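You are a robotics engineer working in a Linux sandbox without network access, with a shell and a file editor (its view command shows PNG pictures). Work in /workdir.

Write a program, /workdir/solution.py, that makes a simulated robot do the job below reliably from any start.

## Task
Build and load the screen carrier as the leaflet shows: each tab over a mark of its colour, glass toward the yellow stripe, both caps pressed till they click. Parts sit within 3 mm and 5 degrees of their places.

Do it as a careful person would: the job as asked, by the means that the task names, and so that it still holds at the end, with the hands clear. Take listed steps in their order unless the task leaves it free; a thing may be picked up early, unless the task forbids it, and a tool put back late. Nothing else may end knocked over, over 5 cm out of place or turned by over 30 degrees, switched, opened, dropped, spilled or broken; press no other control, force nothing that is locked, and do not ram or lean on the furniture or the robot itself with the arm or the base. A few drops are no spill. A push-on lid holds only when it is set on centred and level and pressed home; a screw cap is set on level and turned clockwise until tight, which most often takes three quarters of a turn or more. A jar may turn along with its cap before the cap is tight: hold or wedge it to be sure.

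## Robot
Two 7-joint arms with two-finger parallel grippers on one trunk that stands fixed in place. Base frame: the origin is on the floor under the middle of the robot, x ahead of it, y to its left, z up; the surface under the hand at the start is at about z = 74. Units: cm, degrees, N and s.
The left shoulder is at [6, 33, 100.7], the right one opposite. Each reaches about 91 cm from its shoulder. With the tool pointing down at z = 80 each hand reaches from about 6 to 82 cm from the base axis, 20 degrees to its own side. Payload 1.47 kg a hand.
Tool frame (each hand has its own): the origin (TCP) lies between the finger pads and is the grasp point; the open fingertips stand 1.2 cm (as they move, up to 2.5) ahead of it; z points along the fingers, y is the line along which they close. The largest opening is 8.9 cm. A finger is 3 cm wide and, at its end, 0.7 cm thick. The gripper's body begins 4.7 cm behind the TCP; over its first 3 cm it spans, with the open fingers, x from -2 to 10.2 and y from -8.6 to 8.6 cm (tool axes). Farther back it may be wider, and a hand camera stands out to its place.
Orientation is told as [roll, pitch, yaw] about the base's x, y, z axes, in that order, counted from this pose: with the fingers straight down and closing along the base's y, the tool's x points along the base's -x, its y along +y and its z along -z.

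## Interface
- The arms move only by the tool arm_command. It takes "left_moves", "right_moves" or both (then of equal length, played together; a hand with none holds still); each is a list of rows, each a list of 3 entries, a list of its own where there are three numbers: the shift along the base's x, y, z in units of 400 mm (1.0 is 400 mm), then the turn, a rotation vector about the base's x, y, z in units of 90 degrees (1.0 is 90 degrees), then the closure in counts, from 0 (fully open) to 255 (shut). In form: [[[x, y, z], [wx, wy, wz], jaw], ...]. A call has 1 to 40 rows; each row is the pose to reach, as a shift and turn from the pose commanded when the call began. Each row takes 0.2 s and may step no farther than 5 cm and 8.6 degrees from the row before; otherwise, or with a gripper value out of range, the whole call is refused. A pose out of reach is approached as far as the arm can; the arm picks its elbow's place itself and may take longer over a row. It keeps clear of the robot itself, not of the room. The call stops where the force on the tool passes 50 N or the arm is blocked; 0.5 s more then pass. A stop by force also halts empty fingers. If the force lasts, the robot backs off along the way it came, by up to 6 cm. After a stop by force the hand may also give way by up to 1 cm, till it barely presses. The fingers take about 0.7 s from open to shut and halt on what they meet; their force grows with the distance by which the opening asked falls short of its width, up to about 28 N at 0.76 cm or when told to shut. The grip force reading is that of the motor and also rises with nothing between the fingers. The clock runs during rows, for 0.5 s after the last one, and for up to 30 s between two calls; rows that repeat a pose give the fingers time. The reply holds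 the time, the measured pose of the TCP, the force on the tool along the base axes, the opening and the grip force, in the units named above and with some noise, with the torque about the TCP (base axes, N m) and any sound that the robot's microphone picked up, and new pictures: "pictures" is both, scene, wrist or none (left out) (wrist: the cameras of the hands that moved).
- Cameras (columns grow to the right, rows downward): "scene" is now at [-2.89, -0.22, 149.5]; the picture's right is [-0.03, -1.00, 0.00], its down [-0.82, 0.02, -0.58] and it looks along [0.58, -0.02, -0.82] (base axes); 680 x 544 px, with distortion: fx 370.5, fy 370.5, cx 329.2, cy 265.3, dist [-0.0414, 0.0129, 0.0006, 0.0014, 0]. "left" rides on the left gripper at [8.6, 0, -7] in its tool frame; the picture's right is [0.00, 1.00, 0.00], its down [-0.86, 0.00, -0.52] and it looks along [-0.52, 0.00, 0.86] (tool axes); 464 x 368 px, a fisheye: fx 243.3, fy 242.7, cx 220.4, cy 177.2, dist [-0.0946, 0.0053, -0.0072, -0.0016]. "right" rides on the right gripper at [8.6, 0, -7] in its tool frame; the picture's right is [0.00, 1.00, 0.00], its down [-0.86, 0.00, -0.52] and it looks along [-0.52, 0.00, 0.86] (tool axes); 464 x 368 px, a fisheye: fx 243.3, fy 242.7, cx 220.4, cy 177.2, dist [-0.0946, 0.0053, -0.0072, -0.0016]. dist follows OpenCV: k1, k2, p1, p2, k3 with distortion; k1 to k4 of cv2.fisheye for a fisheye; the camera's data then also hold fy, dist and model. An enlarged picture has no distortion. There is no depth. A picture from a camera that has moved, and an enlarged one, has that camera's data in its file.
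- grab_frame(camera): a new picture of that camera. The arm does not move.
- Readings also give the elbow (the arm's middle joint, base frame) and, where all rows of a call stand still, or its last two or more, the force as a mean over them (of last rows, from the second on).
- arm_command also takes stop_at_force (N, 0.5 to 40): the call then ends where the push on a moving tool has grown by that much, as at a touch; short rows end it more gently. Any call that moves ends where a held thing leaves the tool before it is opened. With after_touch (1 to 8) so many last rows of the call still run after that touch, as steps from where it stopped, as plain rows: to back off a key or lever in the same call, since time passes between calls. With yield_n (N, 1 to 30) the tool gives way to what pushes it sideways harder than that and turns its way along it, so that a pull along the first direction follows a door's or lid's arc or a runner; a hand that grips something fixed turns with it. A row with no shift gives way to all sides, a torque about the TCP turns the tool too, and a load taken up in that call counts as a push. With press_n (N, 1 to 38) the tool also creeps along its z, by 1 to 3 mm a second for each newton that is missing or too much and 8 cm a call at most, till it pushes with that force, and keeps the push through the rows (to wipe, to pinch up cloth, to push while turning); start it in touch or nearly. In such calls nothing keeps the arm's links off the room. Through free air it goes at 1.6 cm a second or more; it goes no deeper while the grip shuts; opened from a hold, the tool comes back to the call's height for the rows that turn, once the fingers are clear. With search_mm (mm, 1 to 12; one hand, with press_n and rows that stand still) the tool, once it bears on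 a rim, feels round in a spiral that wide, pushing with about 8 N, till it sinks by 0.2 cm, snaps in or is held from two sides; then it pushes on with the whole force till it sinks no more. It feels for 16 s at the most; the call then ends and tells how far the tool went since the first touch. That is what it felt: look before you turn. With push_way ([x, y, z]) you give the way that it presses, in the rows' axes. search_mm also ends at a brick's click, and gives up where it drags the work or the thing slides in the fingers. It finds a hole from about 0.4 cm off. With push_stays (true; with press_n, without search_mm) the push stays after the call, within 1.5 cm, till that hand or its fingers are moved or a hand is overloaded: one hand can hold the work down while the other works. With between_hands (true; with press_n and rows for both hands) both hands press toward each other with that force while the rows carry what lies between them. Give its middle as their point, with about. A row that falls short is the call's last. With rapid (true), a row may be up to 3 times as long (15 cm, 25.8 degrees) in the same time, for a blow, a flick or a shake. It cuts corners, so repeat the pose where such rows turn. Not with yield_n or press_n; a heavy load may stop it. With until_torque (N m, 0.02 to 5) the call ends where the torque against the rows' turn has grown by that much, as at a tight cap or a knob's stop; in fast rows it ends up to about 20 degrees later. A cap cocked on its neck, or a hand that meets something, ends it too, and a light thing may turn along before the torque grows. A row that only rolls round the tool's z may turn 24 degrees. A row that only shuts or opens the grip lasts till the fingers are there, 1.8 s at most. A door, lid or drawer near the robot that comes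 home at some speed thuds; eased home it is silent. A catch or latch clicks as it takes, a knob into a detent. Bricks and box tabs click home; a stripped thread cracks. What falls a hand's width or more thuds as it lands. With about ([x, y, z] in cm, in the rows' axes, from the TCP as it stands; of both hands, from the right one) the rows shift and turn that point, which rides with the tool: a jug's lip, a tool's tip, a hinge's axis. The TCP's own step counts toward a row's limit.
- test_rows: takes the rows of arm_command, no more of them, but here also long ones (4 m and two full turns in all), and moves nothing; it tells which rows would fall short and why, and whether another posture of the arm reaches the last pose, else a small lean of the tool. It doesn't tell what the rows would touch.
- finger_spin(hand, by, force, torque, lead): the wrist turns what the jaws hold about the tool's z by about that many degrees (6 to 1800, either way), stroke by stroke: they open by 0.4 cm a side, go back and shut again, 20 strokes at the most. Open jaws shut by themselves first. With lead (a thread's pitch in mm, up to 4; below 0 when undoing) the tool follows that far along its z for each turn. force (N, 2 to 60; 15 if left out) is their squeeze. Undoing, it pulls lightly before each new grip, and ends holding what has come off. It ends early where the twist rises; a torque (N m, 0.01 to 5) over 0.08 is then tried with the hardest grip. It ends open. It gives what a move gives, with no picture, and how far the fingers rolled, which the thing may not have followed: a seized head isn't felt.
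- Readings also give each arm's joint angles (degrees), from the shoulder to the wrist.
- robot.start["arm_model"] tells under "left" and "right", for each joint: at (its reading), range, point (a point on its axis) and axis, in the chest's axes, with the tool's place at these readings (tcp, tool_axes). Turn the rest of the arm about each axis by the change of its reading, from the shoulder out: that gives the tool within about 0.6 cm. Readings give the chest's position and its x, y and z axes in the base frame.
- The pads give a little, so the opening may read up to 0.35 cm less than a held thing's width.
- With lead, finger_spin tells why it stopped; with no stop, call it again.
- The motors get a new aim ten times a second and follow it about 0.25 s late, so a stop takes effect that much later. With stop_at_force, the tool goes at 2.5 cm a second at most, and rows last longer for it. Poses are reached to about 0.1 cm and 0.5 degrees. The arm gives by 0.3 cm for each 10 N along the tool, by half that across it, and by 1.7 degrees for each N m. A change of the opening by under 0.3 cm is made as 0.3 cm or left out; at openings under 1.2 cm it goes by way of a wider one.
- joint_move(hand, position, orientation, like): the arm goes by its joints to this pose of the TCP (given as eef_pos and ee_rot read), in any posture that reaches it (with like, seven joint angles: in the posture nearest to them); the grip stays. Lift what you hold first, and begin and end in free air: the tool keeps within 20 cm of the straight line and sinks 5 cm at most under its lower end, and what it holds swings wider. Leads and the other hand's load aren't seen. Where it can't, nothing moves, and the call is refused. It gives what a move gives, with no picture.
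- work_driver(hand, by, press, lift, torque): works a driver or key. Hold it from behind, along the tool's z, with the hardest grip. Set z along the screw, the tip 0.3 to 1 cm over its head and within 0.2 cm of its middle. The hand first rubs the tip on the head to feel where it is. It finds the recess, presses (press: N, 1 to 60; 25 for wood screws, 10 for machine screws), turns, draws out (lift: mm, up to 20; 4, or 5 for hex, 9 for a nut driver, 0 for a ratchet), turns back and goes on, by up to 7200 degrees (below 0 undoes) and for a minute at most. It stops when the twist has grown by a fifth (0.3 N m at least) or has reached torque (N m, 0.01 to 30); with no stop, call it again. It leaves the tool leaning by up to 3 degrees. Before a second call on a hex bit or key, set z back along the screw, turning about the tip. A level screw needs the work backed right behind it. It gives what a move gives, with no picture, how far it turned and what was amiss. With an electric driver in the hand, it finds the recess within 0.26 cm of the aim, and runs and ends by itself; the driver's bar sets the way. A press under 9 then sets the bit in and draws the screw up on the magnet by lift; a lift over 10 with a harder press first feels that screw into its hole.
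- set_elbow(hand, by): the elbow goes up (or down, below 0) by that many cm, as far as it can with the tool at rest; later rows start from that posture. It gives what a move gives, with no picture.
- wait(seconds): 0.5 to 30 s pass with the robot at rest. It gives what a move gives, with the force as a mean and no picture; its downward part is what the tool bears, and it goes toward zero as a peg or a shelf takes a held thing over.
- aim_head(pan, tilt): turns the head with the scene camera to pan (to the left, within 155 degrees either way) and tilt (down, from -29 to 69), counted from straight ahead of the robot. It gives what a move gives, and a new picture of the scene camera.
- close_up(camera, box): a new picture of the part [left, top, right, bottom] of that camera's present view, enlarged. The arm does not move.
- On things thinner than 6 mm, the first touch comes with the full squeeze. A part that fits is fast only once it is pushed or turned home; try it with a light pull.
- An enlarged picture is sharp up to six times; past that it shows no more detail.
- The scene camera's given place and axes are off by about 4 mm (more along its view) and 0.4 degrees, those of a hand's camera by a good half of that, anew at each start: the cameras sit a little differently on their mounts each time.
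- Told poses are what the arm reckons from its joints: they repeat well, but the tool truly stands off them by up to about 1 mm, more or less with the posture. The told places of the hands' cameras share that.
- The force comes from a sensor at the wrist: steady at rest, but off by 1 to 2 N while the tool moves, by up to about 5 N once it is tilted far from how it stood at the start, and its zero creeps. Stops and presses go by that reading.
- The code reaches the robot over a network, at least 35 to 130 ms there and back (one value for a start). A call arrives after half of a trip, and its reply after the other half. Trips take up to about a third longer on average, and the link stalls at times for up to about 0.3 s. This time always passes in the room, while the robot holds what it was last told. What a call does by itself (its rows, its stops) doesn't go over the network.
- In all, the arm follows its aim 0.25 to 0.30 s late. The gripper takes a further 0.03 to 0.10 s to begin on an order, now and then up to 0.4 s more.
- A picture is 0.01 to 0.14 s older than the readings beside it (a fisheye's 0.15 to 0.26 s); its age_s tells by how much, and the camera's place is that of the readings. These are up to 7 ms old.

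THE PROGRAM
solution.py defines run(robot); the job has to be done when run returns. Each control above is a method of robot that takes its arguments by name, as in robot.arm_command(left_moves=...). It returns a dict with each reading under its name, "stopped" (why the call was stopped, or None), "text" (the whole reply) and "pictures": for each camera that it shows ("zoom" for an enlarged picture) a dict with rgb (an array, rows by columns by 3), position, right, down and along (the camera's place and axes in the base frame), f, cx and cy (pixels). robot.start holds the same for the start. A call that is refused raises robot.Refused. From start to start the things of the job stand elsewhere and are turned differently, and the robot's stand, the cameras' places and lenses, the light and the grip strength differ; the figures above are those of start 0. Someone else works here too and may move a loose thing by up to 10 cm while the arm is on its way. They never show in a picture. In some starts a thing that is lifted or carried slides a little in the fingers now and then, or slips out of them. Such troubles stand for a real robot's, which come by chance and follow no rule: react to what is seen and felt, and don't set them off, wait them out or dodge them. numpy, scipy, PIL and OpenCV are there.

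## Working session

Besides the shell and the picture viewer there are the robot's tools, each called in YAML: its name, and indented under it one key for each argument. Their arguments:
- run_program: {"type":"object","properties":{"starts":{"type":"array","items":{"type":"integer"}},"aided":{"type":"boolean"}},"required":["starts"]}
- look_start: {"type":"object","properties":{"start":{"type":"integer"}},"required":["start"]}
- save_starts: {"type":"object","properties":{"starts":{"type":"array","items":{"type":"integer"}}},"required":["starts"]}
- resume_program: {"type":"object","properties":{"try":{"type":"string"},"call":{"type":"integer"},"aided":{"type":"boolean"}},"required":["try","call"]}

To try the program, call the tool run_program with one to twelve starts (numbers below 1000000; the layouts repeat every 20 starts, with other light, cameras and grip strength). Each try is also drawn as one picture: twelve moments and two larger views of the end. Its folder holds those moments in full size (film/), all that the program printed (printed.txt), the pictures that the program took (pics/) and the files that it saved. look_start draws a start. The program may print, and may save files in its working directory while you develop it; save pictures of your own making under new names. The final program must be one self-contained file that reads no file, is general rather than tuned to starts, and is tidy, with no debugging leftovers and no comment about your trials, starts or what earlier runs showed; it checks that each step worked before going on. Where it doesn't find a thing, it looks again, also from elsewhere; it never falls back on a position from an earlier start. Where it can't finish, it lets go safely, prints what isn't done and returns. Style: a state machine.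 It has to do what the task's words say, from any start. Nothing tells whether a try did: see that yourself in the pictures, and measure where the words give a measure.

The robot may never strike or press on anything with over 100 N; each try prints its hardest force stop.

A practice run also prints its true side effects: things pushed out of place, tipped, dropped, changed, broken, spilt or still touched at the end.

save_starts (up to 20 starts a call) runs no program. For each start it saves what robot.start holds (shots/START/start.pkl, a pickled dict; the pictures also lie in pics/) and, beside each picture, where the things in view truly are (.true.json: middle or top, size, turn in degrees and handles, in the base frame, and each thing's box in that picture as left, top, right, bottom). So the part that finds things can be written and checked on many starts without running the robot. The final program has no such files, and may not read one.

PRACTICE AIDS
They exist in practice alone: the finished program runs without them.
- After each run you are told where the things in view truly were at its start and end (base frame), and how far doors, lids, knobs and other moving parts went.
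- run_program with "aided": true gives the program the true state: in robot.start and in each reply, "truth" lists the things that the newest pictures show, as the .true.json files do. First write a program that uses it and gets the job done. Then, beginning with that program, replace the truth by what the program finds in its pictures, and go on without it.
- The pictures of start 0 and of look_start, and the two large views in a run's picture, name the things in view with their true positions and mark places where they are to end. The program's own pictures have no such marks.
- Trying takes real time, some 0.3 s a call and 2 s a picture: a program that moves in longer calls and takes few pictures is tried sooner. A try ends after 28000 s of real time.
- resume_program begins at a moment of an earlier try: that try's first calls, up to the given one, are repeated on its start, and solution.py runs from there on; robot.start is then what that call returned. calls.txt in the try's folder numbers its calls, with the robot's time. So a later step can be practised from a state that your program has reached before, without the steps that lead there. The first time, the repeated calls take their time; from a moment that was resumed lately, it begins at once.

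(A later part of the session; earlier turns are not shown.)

```bash
cd /workdir && cat src/a_geometry.py src/b_volume.py src/c_parts.py
```

```text
"""Builds and loads the screen carrier: panels, rails, screens, keeper bar, caps.

Lengths are in cm and angles in degrees. A pose is a 4 x 4 matrix in the robot's base frame.
A part's own frame has x along the part, y across it and its origin in the middle of its top.
The carrier's frame lies on the table under the base's middle, with x away from the stripe.
"""
import copy
import itertools
import re
from collections import Counter
from contextlib import suppress
from dataclasses import dataclass, field, replace
from functools import cache, cached_property

import cv2
import numpy as np
from scipy import ndimage
from scipy.optimize import linear_sum_assignment
from scipy.spatial.transform import Rotation

TABLE = 74.0
DOWN = np.diag([-1.0, 1.0, -1.0, 1.0])


class Trouble(Exception):
    """A step did not work, and the job cannot go on from here."""


class Dropped(Exception):
    """The part has left the fingers."""


# ---------------------------------------------------------------- poses

def frame(x=0.0, y=0.0, z=0.0, yaw=0.0, pitch=0.0, roll=0.0):
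    pose = np.eye(4)
    pose[:3, :3] = Rotation.from_euler("xyz", [roll, pitch, yaw], degrees=True).as_matrix()
    pose[:3, 3] = x, y, z
    return pose


def unframe(pose):
    """The six numbers from which frame() makes this pose."""
    roll, pitch, yaw = Rotation.from_matrix(pose[:3, :3]).as_euler("xyz", degrees=True)
    return np.array([*pose[:3, 3], yaw, pitch, roll])


def stacked(turns, places):
    """Many poses at once."""
    poses = np.tile(np.eye(4), (len(turns), 1, 1))
    poses[:, :3, :3], poses[:, :3, 3] = turns, places
    return poses


def inverse(pose):
    return np.linalg.inv(pose)


def carry(pose, points):
    """The points, moved by the pose; by each pose, if there are several."""
    return turned(pose, points) + (pose[:3, 3] if pose.ndim == 2 else pose[..., None, :3, 3])


def turned(pose, vectors):
    return np.asarray(vectors, float) @ np.swapaxes(pose[..., :3, :3], -1, -2).copy()


def shifted(pose, by):
    return frame(*by) @ pose


def distance(one, other):
    """Between two poses, seen from above."""
    return np.linalg.norm((one - other)[:2, 3])


def raised(pose, height):
    return shifted(pose, (0.0, 0.0, height))


def levelled(pose, height):
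    return frame(*pose[:2, 3], height, heading(pose))


def heading(pose):
    return np.degrees(np.arctan2(pose[1, 0], pose[0, 0]))


def halfway(one, other):
    turn = Rotation.from_matrix([one[:3, :3], other[:3, :3]]).mean().as_matrix()
    return stacked([turn], (one + other)[:3, 3] / 2)[0]


def glide(start, end, pace, rounds=0):
    """Even steps of a tool from one pose to the other, with so many more full turns on the way.

    It turns about the vertical where it points down at both ends, else about its own axis.
    """
    axis = np.array([0.0, 0.0, -1.0]) if max(start[2, 2], end[2, 2]) < -0.7 else start[:3, 2]
    turn, shift = Rotation.from_matrix(end[:3, :3] @ start[:3, :3].T), (end - start)[:3, 3]
    swing = unit(np.cross(axis, turn.apply(axis))) * np.arccos(np.clip(axis @ turn.apply(axis), -1, 1))
    twist = (Rotation.from_rotvec(-swing) * turn).as_rotvec() + 2 * np.pi * rounds * axis
    count = int(np.ceil(max(0.5, norm(shift) / pace, np.degrees(np.hypot(norm(swing), norm(twist))) / 8.0)))
    shares = np.arange(1, count + 1)[:, None] / count
    turns = (Rotation.from_rotvec(shares * swing) * Rotation.from_rotvec(shares * twist)).as_matrix()
    return list(stacked(turns @ start[:3, :3], start[:3, 3] + shares * shift))


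def dot(one, other):
    return np.einsum("...i,...i", one, other)


def norm(vector):
    return np.sqrt(dot(vector, vector))


def unit(vector):
    vector = np.asarray(vector, float)
    return vector / np.maximum(norm(vector), 1e-9)[..., None]


def wrap(angle):
    return (angle + 180.0) % 360.0 - 180.0


def direction(angle):
    return np.array([np.cos(np.radians(angle)), np.sin(np.radians(angle)), 0.0])


def bearing(vector):
    return np.degrees(np.arctan2(vector[1], vector[0]))


# ---------------------------------------------------------------- bodies that may lie any way round

TINTS = [*HUES, "black", "plain", "grey", "white"]
LOOKALIKES = {"black": ["plain"], "plain": ["black", "grey", "white"],
              "grey": ["plain", "white", "black"], "white": ["plain", "grey"]}


def block(tint, xs, ys, zs):
    """A coloured box, from its extents along the three axes."""
    return tint, *np.array([xs, ys, zs], float).T


def buried(points, blocks):
    return np.any([np.all((points > low) & (points < high), axis=-1) for _, low, high in blocks], axis=0)


def faces(blocks):
    """The colour, centre, normal and two half sides of each face that is more than a line."""
    for (tint, low, high), axis, side in itertools.product(blocks, range(3), (-1, 1)):
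        out, first, second = np.roll(np.diag(high - low) / 2, -axis, axis=0)
        if min(first.sum(), second.sum()) > 0.06:
            yield tint, (low + high) / 2 + side * out, side * unit(out), first, side * second


def skin_of(blocks, spacing=0.35):
    """Samples of a body's surface. Each row holds a point, its normal, its area and its colour."""
    rows = []
    for tint, centre, normal, *sides in faces(blocks):
        counts = np.ceil(2 * np.linalg.norm(sides, axis=1) / spacing)
        shares = list(itertools.product(*((2 * np.arange(count) + 1) / count - 1 for count in counts)))
        points, area = centre + np.array(shares) @ sides, 4 * np.linalg.norm(np.cross(*sides)) / len(shares)
        rows += [[*point, *normal, area, TINTS.index(tint)] for point in points[~buried(points + 0.005 * normal, blocks)]]
    return np.array(rows)


def contour_of(blocks):
    """The edges of a body's faces, for fitting from any side."""
    rows = []
    for tint, centre, normal, *sides in faces(blocks):
        edges = outline(centre + np.array([(-1, -1), (1, -1), (1, 1), (-1, 1)]) @ sides, tint, normal=normal)
        points, out = edges[:, :3], 0.005 * edges[:, 6:9]
        alike = [each for each in blocks if each[0] == tint]
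        beneath, beyond = points + out - 0.05 * normal, points + out - 0.005 * normal
        edges[:, 15] = ~buried(beneath, blocks)
        rows.append(edges[~buried(points - out + 0.005 * normal, blocks) & ~buried(beyond, alike)])
    return np.vstack(rows)


def corners_of(boxes):
    return np.vstack([carry(pose, list(itertools.product(*zip(low, high)))) for pose, low, high in boxes])


def overlap(boxes, obstacles, margin=0.0):
    """How deep the boxes get into the obstacles and the margin round them, in all.

    Each is a pose with two corners. The boxes may have many poses each, and there is a sum for each of them.
    """
    total = np.zeros(boxes[0][0].shape[:-2])
    for (poses, low, high), (pose, other_low, other_high) in itertools.product(boxes, obstacles):
        local, half, other_half = inverse(pose) @ poses, (high - low) / 2, (other_high - other_low) / 2
        offset = carry(local, [low + half]).reshape(*total.shape, 3) - other_low - other_half
        near = np.all(np.abs(offset) < other_half + np.abs(local[..., :3, :3]) @ half + margin, axis=-1)
        if near.any():
            turns = local[near][:, :3, :3]
            own = np.swapaxes(turns, 1, 2)
            crossed = [unit(np.cross(own, axis) + 1e-6) for axis in np.eye(3)]
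            axes = np.concatenate([own, np.broadcast_to(np.eye(3), own.shape), *crossed], axis=1)
            gaps = np.abs(dot(axes, offset[near][:, None])) - np.abs(axes @ turns) @ half - np.abs(axes) @ other_half
            total[near] += np.maximum(0.0, margin - gaps.max(axis=1))
    return total


class Clues:
    """What a picture shows beyond the known blocks: for each colour, from -1 (not here) to 1 (here, and new)."""

    def __init__(self, picture, known):
        self.picture, self.eye = picture, picture.pose[:3, 3]
        size = picture.rgb.shape[1::-1]
        step = picture.focal[0] / 100
        rays = picture.rays(np.stack(np.meshgrid(*(np.arange(step / 2, side, step) for side in size)), -1))
        depths = np.array([pierce(self.eye, rays, pose, low, high) for pose, _, low, high in known])
        shown = np.array([tint for _, tint, _, _ in known])[depths.argmin(axis=0)]
        seen = picture.sees(self.eye + 20.0 * rays)

        def full(layer):
            return cv2.resize(np.float32(layer), size, interpolation=cv2.INTER_NEAREST)

        self.depth = full(ndimage.minimum_filter(np.where(seen, depths.min(axis=0), 0.0), 2))
        self.gains = np.array([
            picture.tint(tint) * (2 - full(ndimage.maximum_filter(np.isin(shown, [tint, "any", *LOOKALIKES.get(tint, [])]), 5))) - 1
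            for tint in TINTS])
        logs = cv2.GaussianBlur(np.log(picture.rgb + 25), (0, 0), 0.8)
        slopes = np.gradient(logs, axis=1) + 1j * np.gradient(logs, axis=0)
        grain = np.sum(slopes ** 2, axis=2) / (np.sum(np.abs(slopes) ** 2, axis=2) + 0.003)
        self.grain = ndimage.gaussian_filter(grain, 1.2)    # each edge's normal, with its angle doubled

    def find(self, points):
        """The points' pixels, their rows and columns, and whether they are in open view."""
        pixels = self.picture.project(points)
        cells = tuple(np.clip(pixels[..., 1 - k] + 0.5, 0, self.depth.shape[k] - 1).astype(int) for k in (0, 1))
        return pixels, cells, norm(points - self.eye) < self.depth[cells] + 0.8

    def gain(self, points, tints):
        _, cells, in_view = self.find(points)
        return self.gains[(tints, *cells)] * in_view

    def colours(self, poses, skin, strictness):
        """For each pose, the area of the skin that the picture bears out, less that which it denies."""
        facing = np.maximum(0.0, dot(unit(carry(inverse(poses), [self.eye]) - skin[:, :3]), skin[:, 3:6]))
        gains = self.gain(carry(poses, skin[:, :3]), skin[:, 7].astype(int))
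        return (np.maximum(-strictness, gains) * facing) @ skin[:, 6]

    def lines(self, poses, edges):
        """For each pose, the share of the edges that run along edges of the picture."""
        pixels, cells, in_view = self.find(carry(poses, edges[:, :3]))
        along = unit(self.picture.project(carry(poses, edges[:, :3] + 0.1 * edges[:, 3:6])) - pixels) @ (1, -1j)
        usable = clean(edges, carry(inverse(poses), [self.eye])) & in_view
        return np.mean(-(self.grain[cells] * along ** 2).real * usable, axis=1)


# ---------------------------------------------------------------- the things

SLOTS = np.linspace(-7.2, 7.2, 7)
SLOT_COLOURS = ["green"] * 3 + ["purple"] * 2 + ["red"] * 2
TAB_PLACES = {"green": 5.6, "purple": 3.0, "red": -5.0}
TAB_HEIGHTS = {"green": 1.3, "purple": 1.5, "red": 1.7}
HOLDER_SLOTS = np.linspace(-8.7, 8.7, 7)
PIN_SPACING = 9.4
GROOVE = 8.6
LEAFLET_LEAN = frame(pitch=35.0)
BASE_SIZE = np.array([22.8, 21.0, 1.6])


def box(x, y, low, high, length, width):
    return np.array([x - length / 2, y - width / 2, low]), np.array([x + length / 2, y + width / 2, high])


def grips(offsets, tilts):
    return list(itertools.product(offsets, (0, 180), tilts))


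@dataclass(eq=False)
class Kind:
    """The looks of a kind of part and the ways to handle it."""
    name: str
    size: tuple             # length, width and height of its body
    rest: float             # height of its top over the table, where it waits
    patches: list           # for searching by colour
    edges: np.ndarray       # for fitting, seen from above
    blocks: list            # its shape in colours, the most telling last, for finding it however it lies
    extras: list = field(default_factory=list)      # boxes of what stands out from the body
    depth: float = 0.0      # how far the fingers reach down past its top
    openings: tuple = ()    # of the fingers, to take it and to let it go
    entry: float = 0.0      # how far it slides into its seat
    grips: list = field(default_factory=list)       # offset along it, yaw and tilt of the hand
    turns: tuple = (0,)     # about its upright axis, that leave it the same
    least: float = 0.6      # score from which a search takes it for found

    @property
    def is_screen(self):
        return self in SCREENS.values()

    @property
    def tab(self):
        """Where along a screen its tab stands."""
        return TAB_PLACES[self.name.split()[0]]

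    @property
    def headings(self):
        """Those that a search has to try."""
        return [0] if self is CAP else range(0, 360 // len(self.turns), 2)

    @property
    def boxes(self):
        length, width, height = self.size
        return [box(0, 0, -height, 0, length, width)] * (height > 0) + self.extras

    @cached_property
    def skin(self):
        return skin_of(self.blocks)

    @cached_property
    def contour(self):
        return contour_of(self.blocks)


def base_kind():
    length, width, height = BASE_SIZE
    marks = [(colour, u, TAB_PLACES[colour]) for u, colour in zip(SLOTS, SLOT_COLOURS)]
    patches = [patch(colour, 1.0, u + np.array([-0.4, 0.4]), v + np.array([-1.1, 1.1]), height)
               for colour, u, v in marks]
    patches.append(patch("yellow", 2.0, -10.77, np.linspace(-7, 7, 6), height))
    edges = [outline(rectangle(u, v, height, 1.6, 3.2), colour, wall=False) for colour, u, v in marks]
    edges.append(edge((-10.28, -7.2, height), (-10.28, 7.2, height), "yellow", wall=False))
    edges.append(outline(rectangle(0, 0, height, length, width), "black", spacing=0.7))
    blocks = [("black", *box(0, 0, 0, height, length, width)), ("yellow", *box(-10.77, 0, 1, height + 0.01, 1.0, 14.4)),
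              *((colour, *box(u, v, 1, height + 0.01, 1.6, 3.2)) for colour, u, v in marks)]
    return Kind("base", (length, width, 0.0), 0.0, patches, np.vstack(edges), blocks,
                [box(0, 0, 0, height, length, width)])


def panel_kind():
    mouths = [(-10.1, -8.7), *((u - 0.455, u + 0.455) for u in SLOTS), (8.7, 10.1)]
    edges = [edge((-10.6, -0.55, 0), (10.6, -0.55, 0), "blue"),
             edge((10.6, -0.5, 0), (10.6, 0.25, 0), "blue", spacing=0.15),
             edge((-10.6, 0.25, 0), (-10.6, -0.5, 0), "blue", spacing=0.15)]
    for low, high in mouths:
        edges += [edge((low, -0.08, 0), (low, 0.28, 0), "blue", wall=False),
                  edge((high, 0.28, 0), (high, -0.08, 0), "blue", wall=False)]
    for (_, low), (high, _) in zip(mouths, mouths[1:]):
        edges.append(edge((high, 0.55, -0.45), (low, 0.55, -0.45), "blue"))
    ribs = np.linspace(-8.4, 8.4, 8)
    patches = [patch("blue", 2.0, np.linspace(-10.3, 10.3, 12), -0.3, (0.0, -2.0, -4.5)),
               patch("blue", 1.0, ribs, 0.3, 0.0),
               patch("blue", -1.0, (-11.3, 11.3), -0.2, 0.0),
               patch("blue", -1.0, ribs, (-1.1, 1.1), 0.0)]
    cuts = np.sort([-10.6, -9.85, -8.95, *(SLOTS - 0.2), *(SLOTS + 0.2), 8.95, 9.85, 10.6])
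    blocks = [block("blue", (-10.6, 10.6), (-0.55, -0.05), (-6.6, 0)),
              *(block("blue", rib, (-0.05, 0.55), (-5.5, -0.2)) for rib in cuts.reshape(-1, 2))]
    return Kind("side panel", (21.2, 1.1, 6.6), 7.1, patches, np.vstack(edges), blocks, depth=3.2,
                openings=(2.3, 2.1), entry=1.1, grips=grips((0.0, -2.5, 2.5), (0, 10, 20, 30)))


def rail_kind():
    edges = [outline(rectangle(0, 0, 0, 20.0, 0.81), "orange"),
             edge((10, -0.3, 0), (10, 0.3, 0), "orange", spacing=0.1),
             edge((-10, 0.3, 0), (-10, -0.3, 0), "orange", spacing=0.1)]
    along = np.linspace(-9.6, 9.6, 10)
    patches = [patch("orange", 2.0, along, 0.0, (0.0, -1.0, -2.0)),
               patch("orange", -1.0, (-10.6, 10.6), 0.0, 0.0),
               patch("orange", -1.0, along, (-0.9, 0.9), 0.0)]
    blocks = [block("plain", (-0.3, 0.3), (-0.3, 0.3), (0, 2.1)), block("orange", (-10, 10), (-0.4, 0.4), (-2.05, 0)),
              *(block("orange", foot, (-0.4, 0.4), (-3.5, -2.05)) for foot in ((-10, -8.92), (-8.28, 8.28), (8.92, 10)))]
    return Kind("cross rail", (20.0, 0.8, 3.5), 4.0, patches, np.vstack(edges), blocks,
                [box(0, 0, 0, 2.1, 0.9, 0.9)], depth=2.2, openings=(2.2, 1.7), entry=1.4,
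                grips=grips((1.0, 3.5, 5.5), (0, 10, 20, 30)), turns=(0, 180), least=0.55)


def screen_kind(colour):
    place, top = TAB_PLACES[colour], TAB_HEIGHTS[colour]
    corners = np.array([(place - 1.1, 0.19, 0.1), (place - 1.1, 0.19, top),
                        (place + 1.1, 0.19, top), (place + 1.1, 0.19, 0.1)])
    edges = [edge(*ends[::side], colour, wall=False, spacing=0.2, normal=(0, -side, 0))
             for ends in zip(corners[1:], corners) for side in (-1, 1)]
    patches = [patch(colour, 2.0, place + np.array([-0.7, 0.0, 0.7]), 0.2, (0.3, top - 0.4)),
               patch(colour, -1.0, place + np.array([-1.6, 1.6]), 0.2, (0.3, top - 0.4))]
    blocks = [block("black", (-8.2, 8.2), (-0.15, 0.15), (-7.4, 0)),
              block("plain", (-8.05, 8.05), (-0.16, -0.15), (-7.25, -0.15)),
              block("orange", (-7.25, 3.75), (-0.17, -0.16), (-2.85, -1.55)),
              block(colour, (place - 1.1, place + 1.1), (0.15, 0.19), (-1.25, top))]
    return Kind(f"{colour} screen", (16.4, 0.3, 7.4), 8.0, patches, np.vstack(edges), blocks,
                [box(place, 0.19, 0, top, 2.2, 0.1)], depth=1.7, openings=(1.5, 0.95), entry=5.5,
                grips=grips((0.0, -0.3, 0.3, -2.0, 2.0), (0, 10, 20)))


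def bar_kind():
    edges = [outline(rectangle(0, 0, 0, 22.0, 2.4), "any"),
             edge((11, -1, 0), (11, 1, 0), "any", spacing=0.2),
             edge((-11, 1, 0), (-11, -1, 0), "any", spacing=0.2)]
    edges += [outline(circle(x, 0, 0, 0.515)[::-1], "any", wall=False) for x in (-PIN_SPACING, PIN_SPACING)]
    along = np.linspace(-10.5, 10.5, 8)
    patches = [patch("grey", 3.0, along, (-0.7, 0.7), 0.0),
               patch("table", 1.0, along, (-2.4, 2.4), -0.5),
               patch("grey", -1.0, along, (-2.0, 2.0), -0.5),
               patch("grey", -0.7, (-11.8, 11.8), (-0.5, 0.5), -0.5)]
    blocks = [block("grey", (-11, 11), (-1.2, 1.2), (-1, 0))]
    return Kind("keeper bar", (22.0, 2.4, 1.0), 1.0, patches, np.vstack(edges), blocks, depth=0.88,
                openings=(4.0, 3.1), entry=2.1, grips=grips((-3.0,), (0, 10, 20, 30)), turns=(0, 180), least=0.75)


def cap_kind():
    def ring(tint, weight, radius, z):
        return tint, weight / 8, np.array(circle(0, 0, z, radius, 8))

    patches = [ring("white", 2.0, 0.6, 0.0), ring("white", -1.0, 1.6, 0.0), ring("table", 1.0, 2.4, -0.8)]
    return Kind("cap", (2.2, 2.2, 1.7), 1.7, patches, outline(circle(0, 0, -0.12, 1.085, 16), "white", wall=False),
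                [block("white", (-0.98, 0.98), (-0.98, 0.98), (-1.7, 0))], depth=1.55, openings=(4.0, 3.2), entry=1.1, grips=grips((0.0,), (0, 15, 30, 40)), turns=range(0, 360, 15), least=0.88)


def holder_kind():
    """The screens' holder, with x along the screens. Its patches are those of a full one."""
    along = np.linspace(-7.5, 7.5, 5)
    patches = [patch("dark", 3.0, along, HOLDER_SLOTS, 7.8),
               patch("table", -1.0, (-8.6, 8.6), np.linspace(-10.3, 10.3, 5), 2.2),
               patch("table", -1.0, along, (-10.3, 10.3), 2.2),
               patch("dark", -1.0, (-9.4, 9.4), HOLDER_SLOTS, 7.8),
               patch("dark", -1.0, along, (-10.2, 10.2), 7.8),
               patch("table", 1.0, (-10.0, 10.0), np.linspace(-10, 10, 5), 0.0),
               patch("table", 1.0, along, (-11.8, 11.8), 0.0)]
    for colour, place in TAB_PLACES.items():
        tabs = [side * place + x for side in (-1, 1) for x in (-0.8, 0.8)]
        patches += [patch(colour, 5.0, tabs, HOLDER_SLOTS, 8.8),
                    patch(colour, -5.0, tabs, HOLDER_SLOTS + 1.45, 8.8)]
    return Kind("screen holder", (18.0, 21.5, 0.0), 0.0, patches,
                outline(rectangle(0, 0, 2.2, 18.0, 21.5), "any", spacing=0.7),
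                [("white", *box(0, 0, 0, 2.2, 18.0, 21.5))], [box(0, 0, 0, 2.2, 18.0, 21.5)])


def leaflet_kind():
    """The leaflet's board, told by the two large drawings at its foot. It leans back."""
    paper = (-18.0, -14.2, -5.8, -2.0, 2.0, 5.0, 15.5, 18.0)
    patches = [patch("dark", 2.0, 0.0, (-12.5, -11.0, -9.0, -7.5, 9.0, 10.5), (2.2, 4.0, 6.0)),
               patch("dark", -2.0, 0.0, paper, (2.2, 4.0, 6.0)),
               patch("table", -2.0, 0.0, paper, (0.6, 4.0, 6.0)),
               patch("table", 1.0, 0.0, paper, -1.5)]
    patches = [(tint, weight, carry(LEAFLET_LEAN, points).round(2)) for tint, weight, points in patches]
    return Kind("leaflet", (0.0, 42.0, 0.0), 0.0, patches, np.zeros((0, 16)),
                [("any", *box(6.5, 0, 0, 33.0, 10.0, 42.0))], [box(5.0, 0, 0, 33.0, 10.0, 42.0)])


def obstacle_kind(name, *blocks):
    """A thing that is only known as an obstacle; its first block encloses it."""
    return Kind(name, (0.0, 0.0, 0.0), 0.0, [], np.zeros((0, 16)), list(blocks), [blocks[0][1:]])


BASE, HOLDER, LEAFLET = base_kind(), holder_kind(), leaflet_kind()
RACK = obstacle_kind("rack", block("grey", (-11.3, 11.3), (-7.5, 7.5), (0.0, 1.5)))
GROUND = obstacle_kind("table", block("plain", (-200, 200), (-200, 200), (TABLE - 50, TABLE)),
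                       block("table", (38, 100), (-59, 59), (TABLE - 50, TABLE + 0.01)))
PANEL, RAIL, BAR, CAP = panel_kind(), rail_kind(), bar_kind(), cap_kind()
SCREENS = {colour: screen_kind(colour) for colour in TAB_PLACES}


@dataclass(eq=False)
class Part:
    """A part and its pose: in the robot's frame while it is loose, else in that of what bears it."""
    kind: Kind
    pose: np.ndarray


def boxes_of(parts, pose=np.eye(4)):
    return [(pose @ part.pose, *each) for part in parts for each in part.kind.boxes]


def blocks_of(parts):
    return [(part.pose, *each) for part in parts for each in part.kind.blocks]


def edges_of(parts):
    return np.vstack([moved_edges(part.kind.edges, part.pose) for part in parts])


def patches_of(parts):
    return [(tint, weight, carry(part.pose, points).round(2))
            for part in parts for tint, weight, points in part.kind.patches]


def screens_in_holder(picture, holder):
    """Reads each slot's colour and which way its screen faces from the tabs."""
    screens = []
    for slot, turn, kind in itertools.product(HOLDER_SLOTS, (0, 180), SCREENS.values()):
        pose = frame(0.0, slot, kind.rest, turn)
        tint, _, points = kind.patches[0]
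        share = lookup(picture.tint(tint), picture.project(carry(holder @ pose, points))[None]).mean()
        screens.append((share, Part(kind, pose)))
    best = [max(screens[k:k + 6], key=lambda pair: pair[0]) for k in range(0, len(screens), 6)]
    return [part for share, part in best if share > 0.25]


def leaflet_steps():
    """The parts in the leaflet's order, each with its pose in the finished carrier."""
    return ([Part(PANEL, frame(0, 8.35, 7.13, 180)), Part(PANEL, frame(0, -8.35, 7.13))]
            + [Part(RAIL, frame(u, 0, 9.3, 90)) for u in (PIN_SPACING, -PIN_SPACING)]
            + [Part(SCREENS[colour], frame(u, 0, 9.0, 90))
               for u, colour in zip(SLOTS[::-1], SLOT_COLOURS[::-1])]
            + [Part(BAR, frame(0, 0, 10.3))]
            + [Part(CAP, frame(u, 0, 12.0)) for u in (PIN_SPACING, -PIN_SPACING)])
```

```bash
cd /workdir && cat src/d_arm.py src/e_plan.py
```

```text
# ---------------------------------------------------------------- arms

SHOULDERS = {"left": np.array([6.0, 33.0, 100.7]), "right": np.array([6.0, -33.0, 100.7])}
UPPER_ARM, FOREARM, FOREARM_BEND = 29.77, 35.11, np.radians(12.75)
WRIST_BACK, WRIST_ASIDE = 24.7, 7.6
STRETCH = 64.2
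IMPOSSIBLE = 100.0
FULL_OPENING, SHUT = 8.89, 255
FINGERTIP = 2.5
CAMERA = np.array([8.6, 0.0, -7.0])
CLEAR_HEIGHT = TABLE + 12.6


def posture(hand, tools):
    """With the elbow up: shoulder-to-wrist distance, wrist bend, and wrist roll (0 to 360)."""
    reach, along, across = tools[..., :3, 3] - SHOULDERS[hand], tools[..., :3, 2], tools[..., :3, 0]
    forearm = unit(reach * (1, 1, 0))
    for _ in range(4):
        aside = unit(forearm - along * dot(forearm, along)[..., None])
        span = reach - WRIST_BACK * along - WRIST_ASIDE * aside
        stretch = norm(span)
        cosine = (stretch ** 2 + FOREARM ** 2 - UPPER_ARM ** 2) / (2 * stretch * FOREARM)
        slope = (np.arcsin(span[..., 2] / stretch) - np.arccos(np.clip(cosine, -1, 1)) - FOREARM_BEND)[..., None]
        forearm = np.cos(slope) * unit(span * (1, 1, 0)) + np.sin(slope) * (0, 0, 1)
    bend = np.degrees(np.arccos(np.clip(dot(forearm, along), -1, 1)))
    roll = np.degrees(np.arctan2(dot(np.cross(aside, across), along), -dot(aside, across))) % 360.0
    return stretch, bend, roll


def strain(hand, tools):
    """How awkward tool poses are for the arm; IMPOSSIBLE or more if it can't take them."""
    stretch, bend, roll = posture(hand, tools)
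    room = np.minimum(roll, 360.0 - roll)
    beyond = np.maximum(0.0, np.max([stretch - STRETCH, (18.0 - bend) / 5, (12.0 - room) / 5], axis=0))
    return (np.maximum(0.0, stretch - 63.0) + np.maximum(0.0, 30.0 - bend) / 6
            + (np.maximum(0.0, 45.0 - room) / 18) ** 2 + IMPOSSIBLE * (beyond + (beyond > 0)))


def within_reach(hand, tool, limit=STRETCH):
    """The pose, drawn level toward the shoulder until the arm reaches it."""
    for _ in range(8):
        excess = posture(hand, tool)[0] - limit
        if excess <= 0:
            break
        tool = shifted(tool, unit((SHOULDERS[hand] - tool[:3, 3]) * (1, 1, 0)) * (excess + 0.02))
    return tool


def fingertip(opening):
    """How far the fingertips stand ahead of the tool point."""
    return np.interp(opening, (2.4, 6.8, FULL_OPENING), (FINGERTIP, 1.9, 1.2))


def hand_boxes(tools, opening):
    """Wrist, body, camera, linkage and fingers, at one or many poses and openings."""
    boxes = [(tools, *box(0.0, 0.0, -28.0, -14.0, 10.0, 10.0)), (tools, *box(0.0, 0.0, -14.0, -6.5, 8.5, 11.0)),
             (tools, *box(7.7, 0.0, -10.0, -4.7, 7.0, 6.0)), (tools, *box(0.0, 0.0, -8.0, -4.0, 4.0, 15.0))]
    for side in (-1, 1):
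        tips = tools.copy()
        tips[..., :3, 3] += (tools[..., :3, 1].T * side * opening / 2 + tools[..., :3, 2].T * fingertip(opening)).T
        boxes += [(tips, *box(0.0, side * thickness / 2, low, high, 3.0, thickness))
                  for thickness, low, high in ((0.9, -0.6, -0.3), (1.55, -2.0, -0.6), (2.6, -5.5, -2.0))]
    return boxes


def gripper_boxes(opening):
    """What the gripper hides from its own camera, as boxes in the tool's frame."""
    half, tip = opening / 2, fingertip(opening)
    boxes = [box(0.0, 0.0, -8.0, -4.6, 8.8, 13.0)]
    for side in (-1, 1):
        boxes += [box(0.0, side * (half + 0.8), tip - 4.3, tip + 0.25, 3.5, 1.75),
                  box(0.0, side * (0.8 * half + 1.5), -5.0, tip - 3.6, 4.0, 0.4 * half + 2.8),
                  box(0.0, side * 5.0, -5.0, -3.3, 4.0, 7.2)]
    return boxes


def steps(way, pace):
    return [pose for start, end in zip(way, way[1:]) for pose in glide(start, end, pace)]


class Arm:
    """One arm with its gripper and camera. It keeps track of the pose that was last commanded."""

    def __init__(self, link, hand):
        self.link, self.hand = link, hand
        self.jaw = 0
        self.aim = self.pose
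        self.load = None    # the part that it holds, with its pose in the tool's frame
        self.camera_correction = np.eye(4)

    def look(self):
        data = self.link.call("grab_frame", camera=self.hand)["pictures"][self.hand]
        return Picture(data, self.camera_correction).behind([(self.pose, *each) for each in gripper_boxes(self.opening)])

    def reading(self, name):
        return self.link.readings[f"{self.hand}_{name}"]

    @property
    def pose(self):
        roll, pitch, yaw = self.reading("ee_rot")
        return frame(*self.reading("eef_pos"), yaw, pitch, roll) @ DOWN

    @property
    def opening(self):
        return self.reading("opening")

    @property
    def force(self):
        return np.array(self.reading("wrist_force"))

    @property
    def twisted(self):
        """Whether the shoulder has turned so far that it will soon be at its end."""
        return max(np.abs(self.reading("joint angles"))[[0, 2]]) > 140.0

    @property
    def roll(self):
        """Of the wrist, from 0 to 360."""
        return 180.0 + self.reading("joint angles")[6] * np.sign(SHOULDERS[self.hand][1])

    def play(self, poses, **options):
        """Sends the poses as rows. Returns why the arm stopped, or None."""
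        while poses:
            rows = []
            for tool in poses[:40]:
                turn = Rotation.from_matrix(tool[:3, :3] @ self.aim[:3, :3].T).as_rotvec(degrees=True)
                if np.linalg.norm(turn) > 170.0:
                    break
                shift = tool[:3, 3] - self.aim[:3, 3]
                rows.append([(shift / 40.0).tolist(), (turn / 90.0).tolist(), self.jaw])
            way, poses = [self.aim, *poses[:len(rows)]], poses[len(rows):]
            reply = self.link.call("arm_command", **{f"{self.hand}_moves": rows}, **options)
            self.aim, stopped = way[-1], reply["stopped"]
            if not stopped and "out of reach" in reply["text"] and not self.is_at(self.aim):
                stopped = "out of reach"
            if stopped and "row's line" in stopped:
                start, end = min(zip(way, way[1:]), key=lambda row: self.error(row[1])[0])
                line = unit((end - start)[:3, 3])
                self.aim = shifted(end, line * ((self.pose - end)[:3, 3] @ line))
            elif stopped or "press_n" in options:
                self.aim = self.pose
            if stopped and "left the tool" in stopped and self.load:
                raise Dropped
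            if stopped:
                return stopped
        return None

    def set_jaw(self, opening):
        self.jaw = int(round(SHUT * (1 - min(opening, FULL_OPENING) / FULL_OPENING)))

    def grip(self, opening, by=(0.0, 0.0, 0.0)):
        """Sets the opening (0 squeezes), with a small shift of the tool if asked."""
        self.set_jaw(opening)
        self.play([shifted(self.aim, by)] * 2)

    def pinches(self, span, slack=0.16):
        """Whether the fingers have stopped on something of that width."""
        return -0.24 - 0.03 * span < self.opening - span < slack

    def move(self, *waypoints, pace=3.0, rest=1, **options):
        poses = steps([self.aim, *waypoints], pace)
        return self.play(poses + poses[-1:] * rest, **options)

    def feel(self, *waypoints, force, pace=0.5):
        """Moves slowly through the poses. Tells whether it met that force on the way."""
        return self.move(*waypoints, pace=pace, rest=0, stop_at_force=force) is not None

    def error(self, tool):
        """Distance and angle from the measured pose to this one."""
        turn = Rotation.from_matrix(tool[:3, :3] @ self.pose[:3, :3].T).magnitude()
        return np.linalg.norm(tool[:3, 3] - self.pose[:3, 3]), np.degrees(turn)

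    def is_at(self, tool):
        apart, angle = self.error(tool)
        return apart < 0.5 and angle < 2.0

    def settle(self, tool):
        """Trims the pose in free air. Moves go by steps of 0.1 cm and 0.5 degrees, so less is left."""
        shift = (tool - self.pose)[:3, 3]
        turn = Rotation.from_matrix(tool[:3, :3] @ self.pose[:3, :3].T).as_rotvec(degrees=True)
        shift, turn = shift * (np.abs(shift) > 0.07), turn * (np.abs(turn) > 0.35)
        if shift.any() or turn.any():
            trimmed = shifted(self.aim, shift)
            trimmed[:3, :3] = Rotation.from_rotvec(turn, degrees=True).as_matrix() @ trimmed[:3, :3]
            self.move(trimmed, rest=0)
        self.aim = tool

    def lifted(self, tool, clear, limit=STRETCH):
        """The pose, raised till the hand and its load are over that height, and within reach."""
        boxes = hand_boxes(tool, 0.0) + (boxes_of([self.load], tool) if self.load else [])
        return within_reach(self.hand, raised(tool, max(0.0, clear - corners_of(boxes)[:, 2].min())), limit)

    def route(self, tool, clear):
        """Up, across and down to the pose, with the wrist rolling the way that it has room for."""
        up, over = self.lifted(self.aim, clear), self.lifted(tool, clear)
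        rolls = np.unwrap([self.roll, *posture(self.hand, np.array(glide(up, over, 3.0)))[2]], period=360.0)
        across = [self.lifted(pose, clear, STRETCH + 0.3) for pose in glide(up, over, 3.0, rolls[-1] // 360)]
        return glide(self.aim, up, 3.0) + steps([up, *across], 4.5) + glide(over, tool, 3.0)

    def travel(self, tool, opening=None, clear=CLEAR_HEIGHT):
        """Goes to the pose, over everything on the table."""
        if opening is not None:
            self.set_jaw(opening)
        if abs(self.reading("joint angles")[2]) > 40.0 and not self.load:
            self.link.call("set_elbow", hand=self.hand, by=20.0)
        for attempt in range(3):
            near = distance(tool, self.pose) < 1.5 and self.error(tool)[1] < 5.0
            poses = glide(self.aim, tool, 3.0) if near else self.route(tool, clear + 3.0 * attempt)
            stopped = self.play(poses + poses[-1:] * 2)
            if self.is_at(tool) and (attempt or not self.twisted):
                return
            self.aim = self.pose
            if self.twisted or attempt and stopped == "out of reach":
                self.unwind(self.lifted(tool, clear + 8.0))
        raise Trouble(f"the {self.hand} arm does not get to where it is needed")

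    def unwind(self, tool):
        """Takes a fresh posture at this pose, going by the joints."""
        self.move(within_reach(self.hand, raised(self.aim, max(0.0, tool[2, 3] - self.aim[2, 3]))))
        x, y, z, yaw, pitch, roll = unframe(tool @ DOWN).tolist()
        side = 1.0 if self.hand == "left" else -1.0
        _, bend, wrist = posture(self.hand, tool)
        like = [-side * bearing(tool[:3, 3] - SHOULDERS[self.hand]), 20.0, 0.0, 100.0, 0.0, bend,
                side * (wrist - 180.0)]
        try:
            self.link.call("joint_move", hand=self.hand, position=[x, y, z],
                           orientation=[roll, pitch, yaw], like=[float(v) for v in like])
        except self.link.robot.Refused:
            pass
        self.aim = self.pose

    def park(self, clear=CLEAR_HEIGHT):
        side = np.sign(SHOULDERS[self.hand][1])
        place = frame(36.0, 57.0 * side, 102.0, 180.0 + 40.0 * side) @ DOWN
        if distance(self.pose, place) > 1.0:
            self.travel(self.lifted(place, clear), clear=clear)


class Link:
    """The connection to the robot, with its newest readings and the sounds that it has heard."""

    def __init__(self, robot):
        self.robot = robot
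        self.readings = dict(robot.start)
        self.sounds = []

    def call(self, control, **arguments):
        reply = getattr(self.robot, control)(**arguments)
        self.readings.update(reply)
        self.sounds += re.findall(r"\w+", " ".join(re.findall(r"heard:(.*)", reply["text"])))
        return reply


# ---------------------------------------------------------------- choosing grips

HOVER = 0.8
LONGEST_DRAG = 4.2
HOOK_OPENING = 6.8


def grip_pose(offset, depth, yaw, tilt):
    """The tool's pose in a part's frame, with the fingers' lowest corner that deep."""
    tips = frame(offset, 0.0, 1.5 * abs(np.sin(np.radians(tilt))) - depth, yaw, tilt)
    return tips @ frame(z=FINGERTIP) @ DOWN


def hand_points(opening):
    """Points on the fingers, the gripper's body and its camera, in the tool's frame."""
    half = opening / 2
    rings = [((-1.5, 1.5), (half, half + 0.7), 2.5), ((-1.5, 1.5), (half + 1.4,), 1.6),
             ((-1.5, 1.5), (half + 2.6,), -1.8), ((-2.0, 2.0), (7.5,), -4.0),
             ((-3.5, 4.0), (0.0, 6.0), -7.0), ((-4.5,), (0.0, 5.0), -13.0), ((8.0, 11.5), (0.0, 3.0), -5.0)]
    return np.array([(x, side * y, z) for xs, ys, z in rings for x in xs for y in ys for side in (-1, 1)])


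def crowding(tools, opening, obstacles):
    """For each tool pose, how far the hand would get into the margin round the obstacles."""
    points = np.einsum("...ij,nj->...ni", tools[..., :3, :3], hand_points(opening)) + tools[..., None, :3, 3]
    worst = np.zeros(tools.shape[:-2])
    for pose, low, high in obstacles:
        local = carry(inverse(pose), points)
        worst = np.maximum(worst, 0.8 + np.minimum(local - low, high - local).min(-1).max(-1))
    return worst


def tab_clash(tools, screens):
    """For each tool pose, how far the fingers would get into the margin beside a screen's tab."""
    worst = np.zeros(tools.shape[:-2])
    for screen, depth in itertools.product(screens, (0.8, -0.7)):
        x, y, _ = np.moveaxis(carry(inverse(screen.pose), tools[..., :3, 3] + depth * tools[..., :3, 2]), -1, 0)
        worst = np.maximum(worst, (3.1 - np.abs(x - screen.kind.tab)) * (np.abs(y) < 3.6))
    return worst


@dataclass
class Plan:
    cost: float
    hand: str
    grip: np.ndarray        # the tool in the frame of the part where it waits
    seat_grip: np.ndarray   # the tool in the frame of the part's seat
    depth: float


def plan_transfer(kind, source, target, obstacles=(), screens=()):
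    """The easiest way to take a part from one pose to the other without changing the grip."""
    holds = np.array([grip_pose(offset, kind.depth, yaw, tilt) for offset, yaw, tilt in kind.grips])
    holds = np.array([frame(yaw=turn) for turn in kind.turns])[:, None] @ holds
    awkward = np.array([0.035 * tilt + 0.2 * abs(offset) + 0.3 * (offset * np.cos(np.radians(yaw)) > 0)
                        for offset, yaw, tilt in kind.grips])
    taking, setting = source @ holds, target @ holds
    crowded = 4 * crowding(taking, kind.openings[0], obstacles) ** 2
    screens = [*screens, Part(kind, source)] if kind.is_screen else []
    plans = []
    for hand in SHOULDERS:
        take = crowded + 10 * tab_clash(taking, screens) ** 2 + np.maximum(strain(hand, taking), strain(hand, raised(taking, 2.0)))
        put = 10 * tab_clash(setting, screens) ** 2 + np.maximum(
            strain(hand, setting), strain(hand, raised(setting, kind.entry + HOVER)))
        if kind is BAR:
            put[1:] = np.inf    # the fingers must come down on the side that has no tall tabs
        across = SHOULDERS[hand][1] * (source - target)[1, 3] < 0
        costs = take.min(axis=0) + put.min(axis=0) + awkward + 0.4 * across
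        best = costs.argmin()
        plans.append(Plan(costs[best], hand, holds[take[:, best].argmin(), best],
                          holds[put[:, best].argmin(), best], kind.depth))
    return min(plans, key=lambda plan: plan.cost)


def plan_kind(sources, targets, obstacles=(), screens=()):
    """Shares parts of one kind out among their seats. Returns (part, seat, plan) for each."""
    plans = [[plan_transfer(source.kind, source.pose, target.pose, obstacles, screens) for source in sources]
             for target in targets]
    pairs = zip(*linear_sum_assignment([[plan.cost for plan in row] for row in plans]))
    return [(sources[j], targets[i], plans[i][j]) for i, j in pairs]


def cost_of_job(base, loose, steps):
    total = 0.0
    for kind in {part.kind for part in loose}:
        seats = [Part(kind, base @ step.pose) for step in steps if step.kind is kind]
        total += sum(plan.cost for *_, plan in plan_kind([part for part in loose if part.kind is kind], seats))
    return total


def plan_view(hand, eye, place, now, obstacles):
    """The easiest tool pose that has the hand's camera near the eye and the place well in view."""
    out = bearing(place - SHOULDERS[hand])
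    tools = np.array([frame(*(eye - back * direction(out)), out, -tilt, side) @ frame(yaw=roll) @ DOWN @ frame(*-CAMERA)
                      for back in (0, 4, 8, 12, 16) for tilt in (0, 15, 30) for side in (-15, 0, 15)
                      for roll in range(60, 301, 30)])
    x, y, z = ((inverse(tools) @ [*place, 1.0])[:, :3] - CAMERA).T
    askew = (np.degrees(np.arctan2(x, z)) + 17.0) ** 2 / 100 + np.degrees(np.arctan2(y, z)) ** 2 / 600
    moved = np.linalg.norm(tools[:, :3, :3] @ CAMERA + tools[:, :3, 3] - eye, axis=1)
    turned = Rotation.from_matrix(tools[:, :3, :3] @ now[:3, :3].T).magnitude()
    costs = strain(hand, tools) + askew + 0.25 * moved + 0.3 * turned + 10 * crowding(tools, FULL_OPENING, obstacles) ** 2
    return tools[costs.argmin()]


def plan_press(cap, hand, now):
    """The hand and its pose for pressing on the middle of a cap, with the shut fingers' ends or their edge."""
    tools = np.array([frame(*cap[:3, 3], yaw, tilt) @ DOWN @ frame(1.2 * np.sign(tilt), 0.0, -FINGERTIP)
                      for yaw in range(0, 360, 15) for tilt in (0, 10, -10, 20, -20, 30, -30)])
    effort = 8 * (1 + tools[:, 2, 2]) + 0.2 * Rotation.from_matrix(tools[:, :3, :3] @ now[:3, :3].T).magnitude()
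    costs = {each: strain(each, tools) + strain(each, raised(tools, 1.5)) + effort + (each != hand) for each in SHOULDERS}
    hand = min(costs, key=lambda each: costs[each].min())
    return hand, tools[costs[hand].argmin()]


def plan_slide(picture, base, loose, steps):
    """The shift of the base toward the robot that makes the job easiest; it may be none."""
    def cost(shift):
        return cost_of_job(shifted(base, shift + (0.7, 0.0, 0.0)), loose, steps)

    options = [(cost(np.zeros(3)), np.zeros(3))]
    for lean in (-20, -10, 0, 10, 20):
        way = -direction(heading(far_edge(base)) + lean)
        for length in range(room_to_slide(picture, base, way), 2, -2):
            effort = 3.0 + 0.25 * length + abs(lean) / 30
            if effort < min(total for total, _ in options):
                options.append((effort + cost(length * way), length * way))
    return min(options, key=lambda option: option[0])[1]


def plan_hook(base, slide, obstacles):
    """The hand and its poses for drawing the base along by its far edge.

    The hand leans less as it comes nearer, and rolls about the line on which it touches.
    """
    edge, way = far_edge(base), unit(slide)
    along = -np.linalg.norm((edge - base)[:3, 3]) * (way @ edge[:3, 1]) / abs(way @ edge[:3, 0])
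    touch = edge @ frame(0.7, np.clip(along, -5.0, 5.0), BASE_SIZE[2])
    lengths = np.linspace(0.0, np.linalg.norm(slide) + 1.0, int(np.linalg.norm(slide) / 1.5) + 2)
    tilts = np.array([np.linspace(first, last, len(lengths))
                      for first in range(10, 46, 5) for last in range(5, first + 1, 5)])
    hooks = np.array([[shifted(touch, way * length) @ frame(yaw=180.0, pitch=tilt) @ DOWN @ frame(1.5, 0.0, -0.6)
                       for length, tilt in zip(lengths, row)] for row in tilts])
    awkward = 4 * crowding(hooks, HOOK_OPENING, obstacles) ** 2 + 0.03 * tilts
    costs = {hand: (strain(hand, hooks) + awkward).sum(axis=1) + 0.05 * np.ptp(tilts, axis=1) for hand in SHOULDERS}
    hand = min(costs, key=lambda hand: costs[hand].min())
    return hand, hooks[costs[hand].argmin()]


def plan_drag(holder, screens):
    """The shift of the holder that brings its farthest screen within reach; it may be none."""
    def excess(lift):
        return max(min(posture(hand, raised(screen.pose @ grip_pose(0.0, screen.kind.depth, 0, 0), lift))[0]
                       for hand in SHOULDERS) for screen in screens) - STRETCH

    length = min(LONGEST_DRAG, excess(9.2) + 1.0) * (excess(2.0) > -0.8)
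    return -np.sign(holder[0, 1]) * holder[:3, 1] * length


def plan_drag_grip(screens):
    """The nearest screen, and a deep grip on its middle."""
    screen = min(screens, key=lambda screen: screen.pose[0, 3])
    holds = [grip_pose(0.0, 3.5, yaw, 0) for yaw in (0, 180)]
    plans = [Plan(strain(hand, screen.pose @ hold), hand, hold, hold, 3.5) for hand in SHOULDERS for hold in holds]
    return screen, min(plans, key=lambda plan: plan.cost)


def far_edge(base):
    """The middle of the base's far edge, as a pose whose x points away from the robot."""
    turn = 90 * round(-heading(base) / 90)
    return base @ frame(yaw=turn) @ frame(BASE_SIZE[turn // 90 % 2] / 2)


def room_to_slide(picture, base, way):
    """How far the base can slide this way before it meets something or the table's edge."""
    length, width, _ = BASE_SIZE
    rim = carry(base, outline(rectangle(0, 0, 0, length + 0.6, width + 0.6), "any", spacing=1.0)[:, :3])
    for step in range(1, 25):
        points = rim + step * way
        outside = np.any(np.abs(carry(inverse(base), points)[:, :2]) > BASE_SIZE[:2] / 2 + 1.2, axis=1)
        outside &= (points - base[:3, 3]) @ way > 0
        if np.sum(lookup(picture.tint("table"), picture.project(points)[None])[0, outside] < 0.3) > 1:
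            return step - 1
    return 24


def slanted(seat, kind, spacing, steps):
    """Poses over a seat, each by a shift along the part and the lifts of two points at its foot."""
    height = kind.size[2]
    return [seat @ frame(shift, 0.0, (front + back) / 2 - height, pitch=np.degrees((back - front) / spacing))
            @ frame(z=height) for shift, front, back in steps]


def panel_way(seat):
    """A panel's front end goes into the groove first, and along it to its end."""
    return slanted(seat, PANEL, PANEL.size[0],
                   [(-0.4, 1.8, 2.6), (-0.4, 0.55, 1.45), (0.2, 0.55, 1.45), (0.2, 0.55, 0.55), (0, 0.4, 0.4), (0, 0, 0)])


def rail_way(seat, front, back):
    """A rail's way onto two panels whose tops stand off their places by so much along it.

    Its front notch takes one panel and pushes it over, till the other notch is above the second.
    """
    return slanted(seat, RAIL, 2 * GROOVE,
                   [(front, 2.0, 3.0), (front, 0.75, 1.75), (back, 0.75, 1.75), (back, 0.75, 0.75), (0, 0.7, 0.7), (0, 0, 0)])


def screen_way(seat, kind):
    """A screen's front corner goes into its slot first and up to the wall, which leaves all the play to the other."""
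    return slanted(seat, kind, kind.size[0],
                   [(-0.2, 6.2, 7.2), (-0.2, 4.5, 5.5), (0.3, 4.5, 5.5), (0.3, 4.5, 4.5), (0, 4.0, 4.0), (0, 0, 0)])
```

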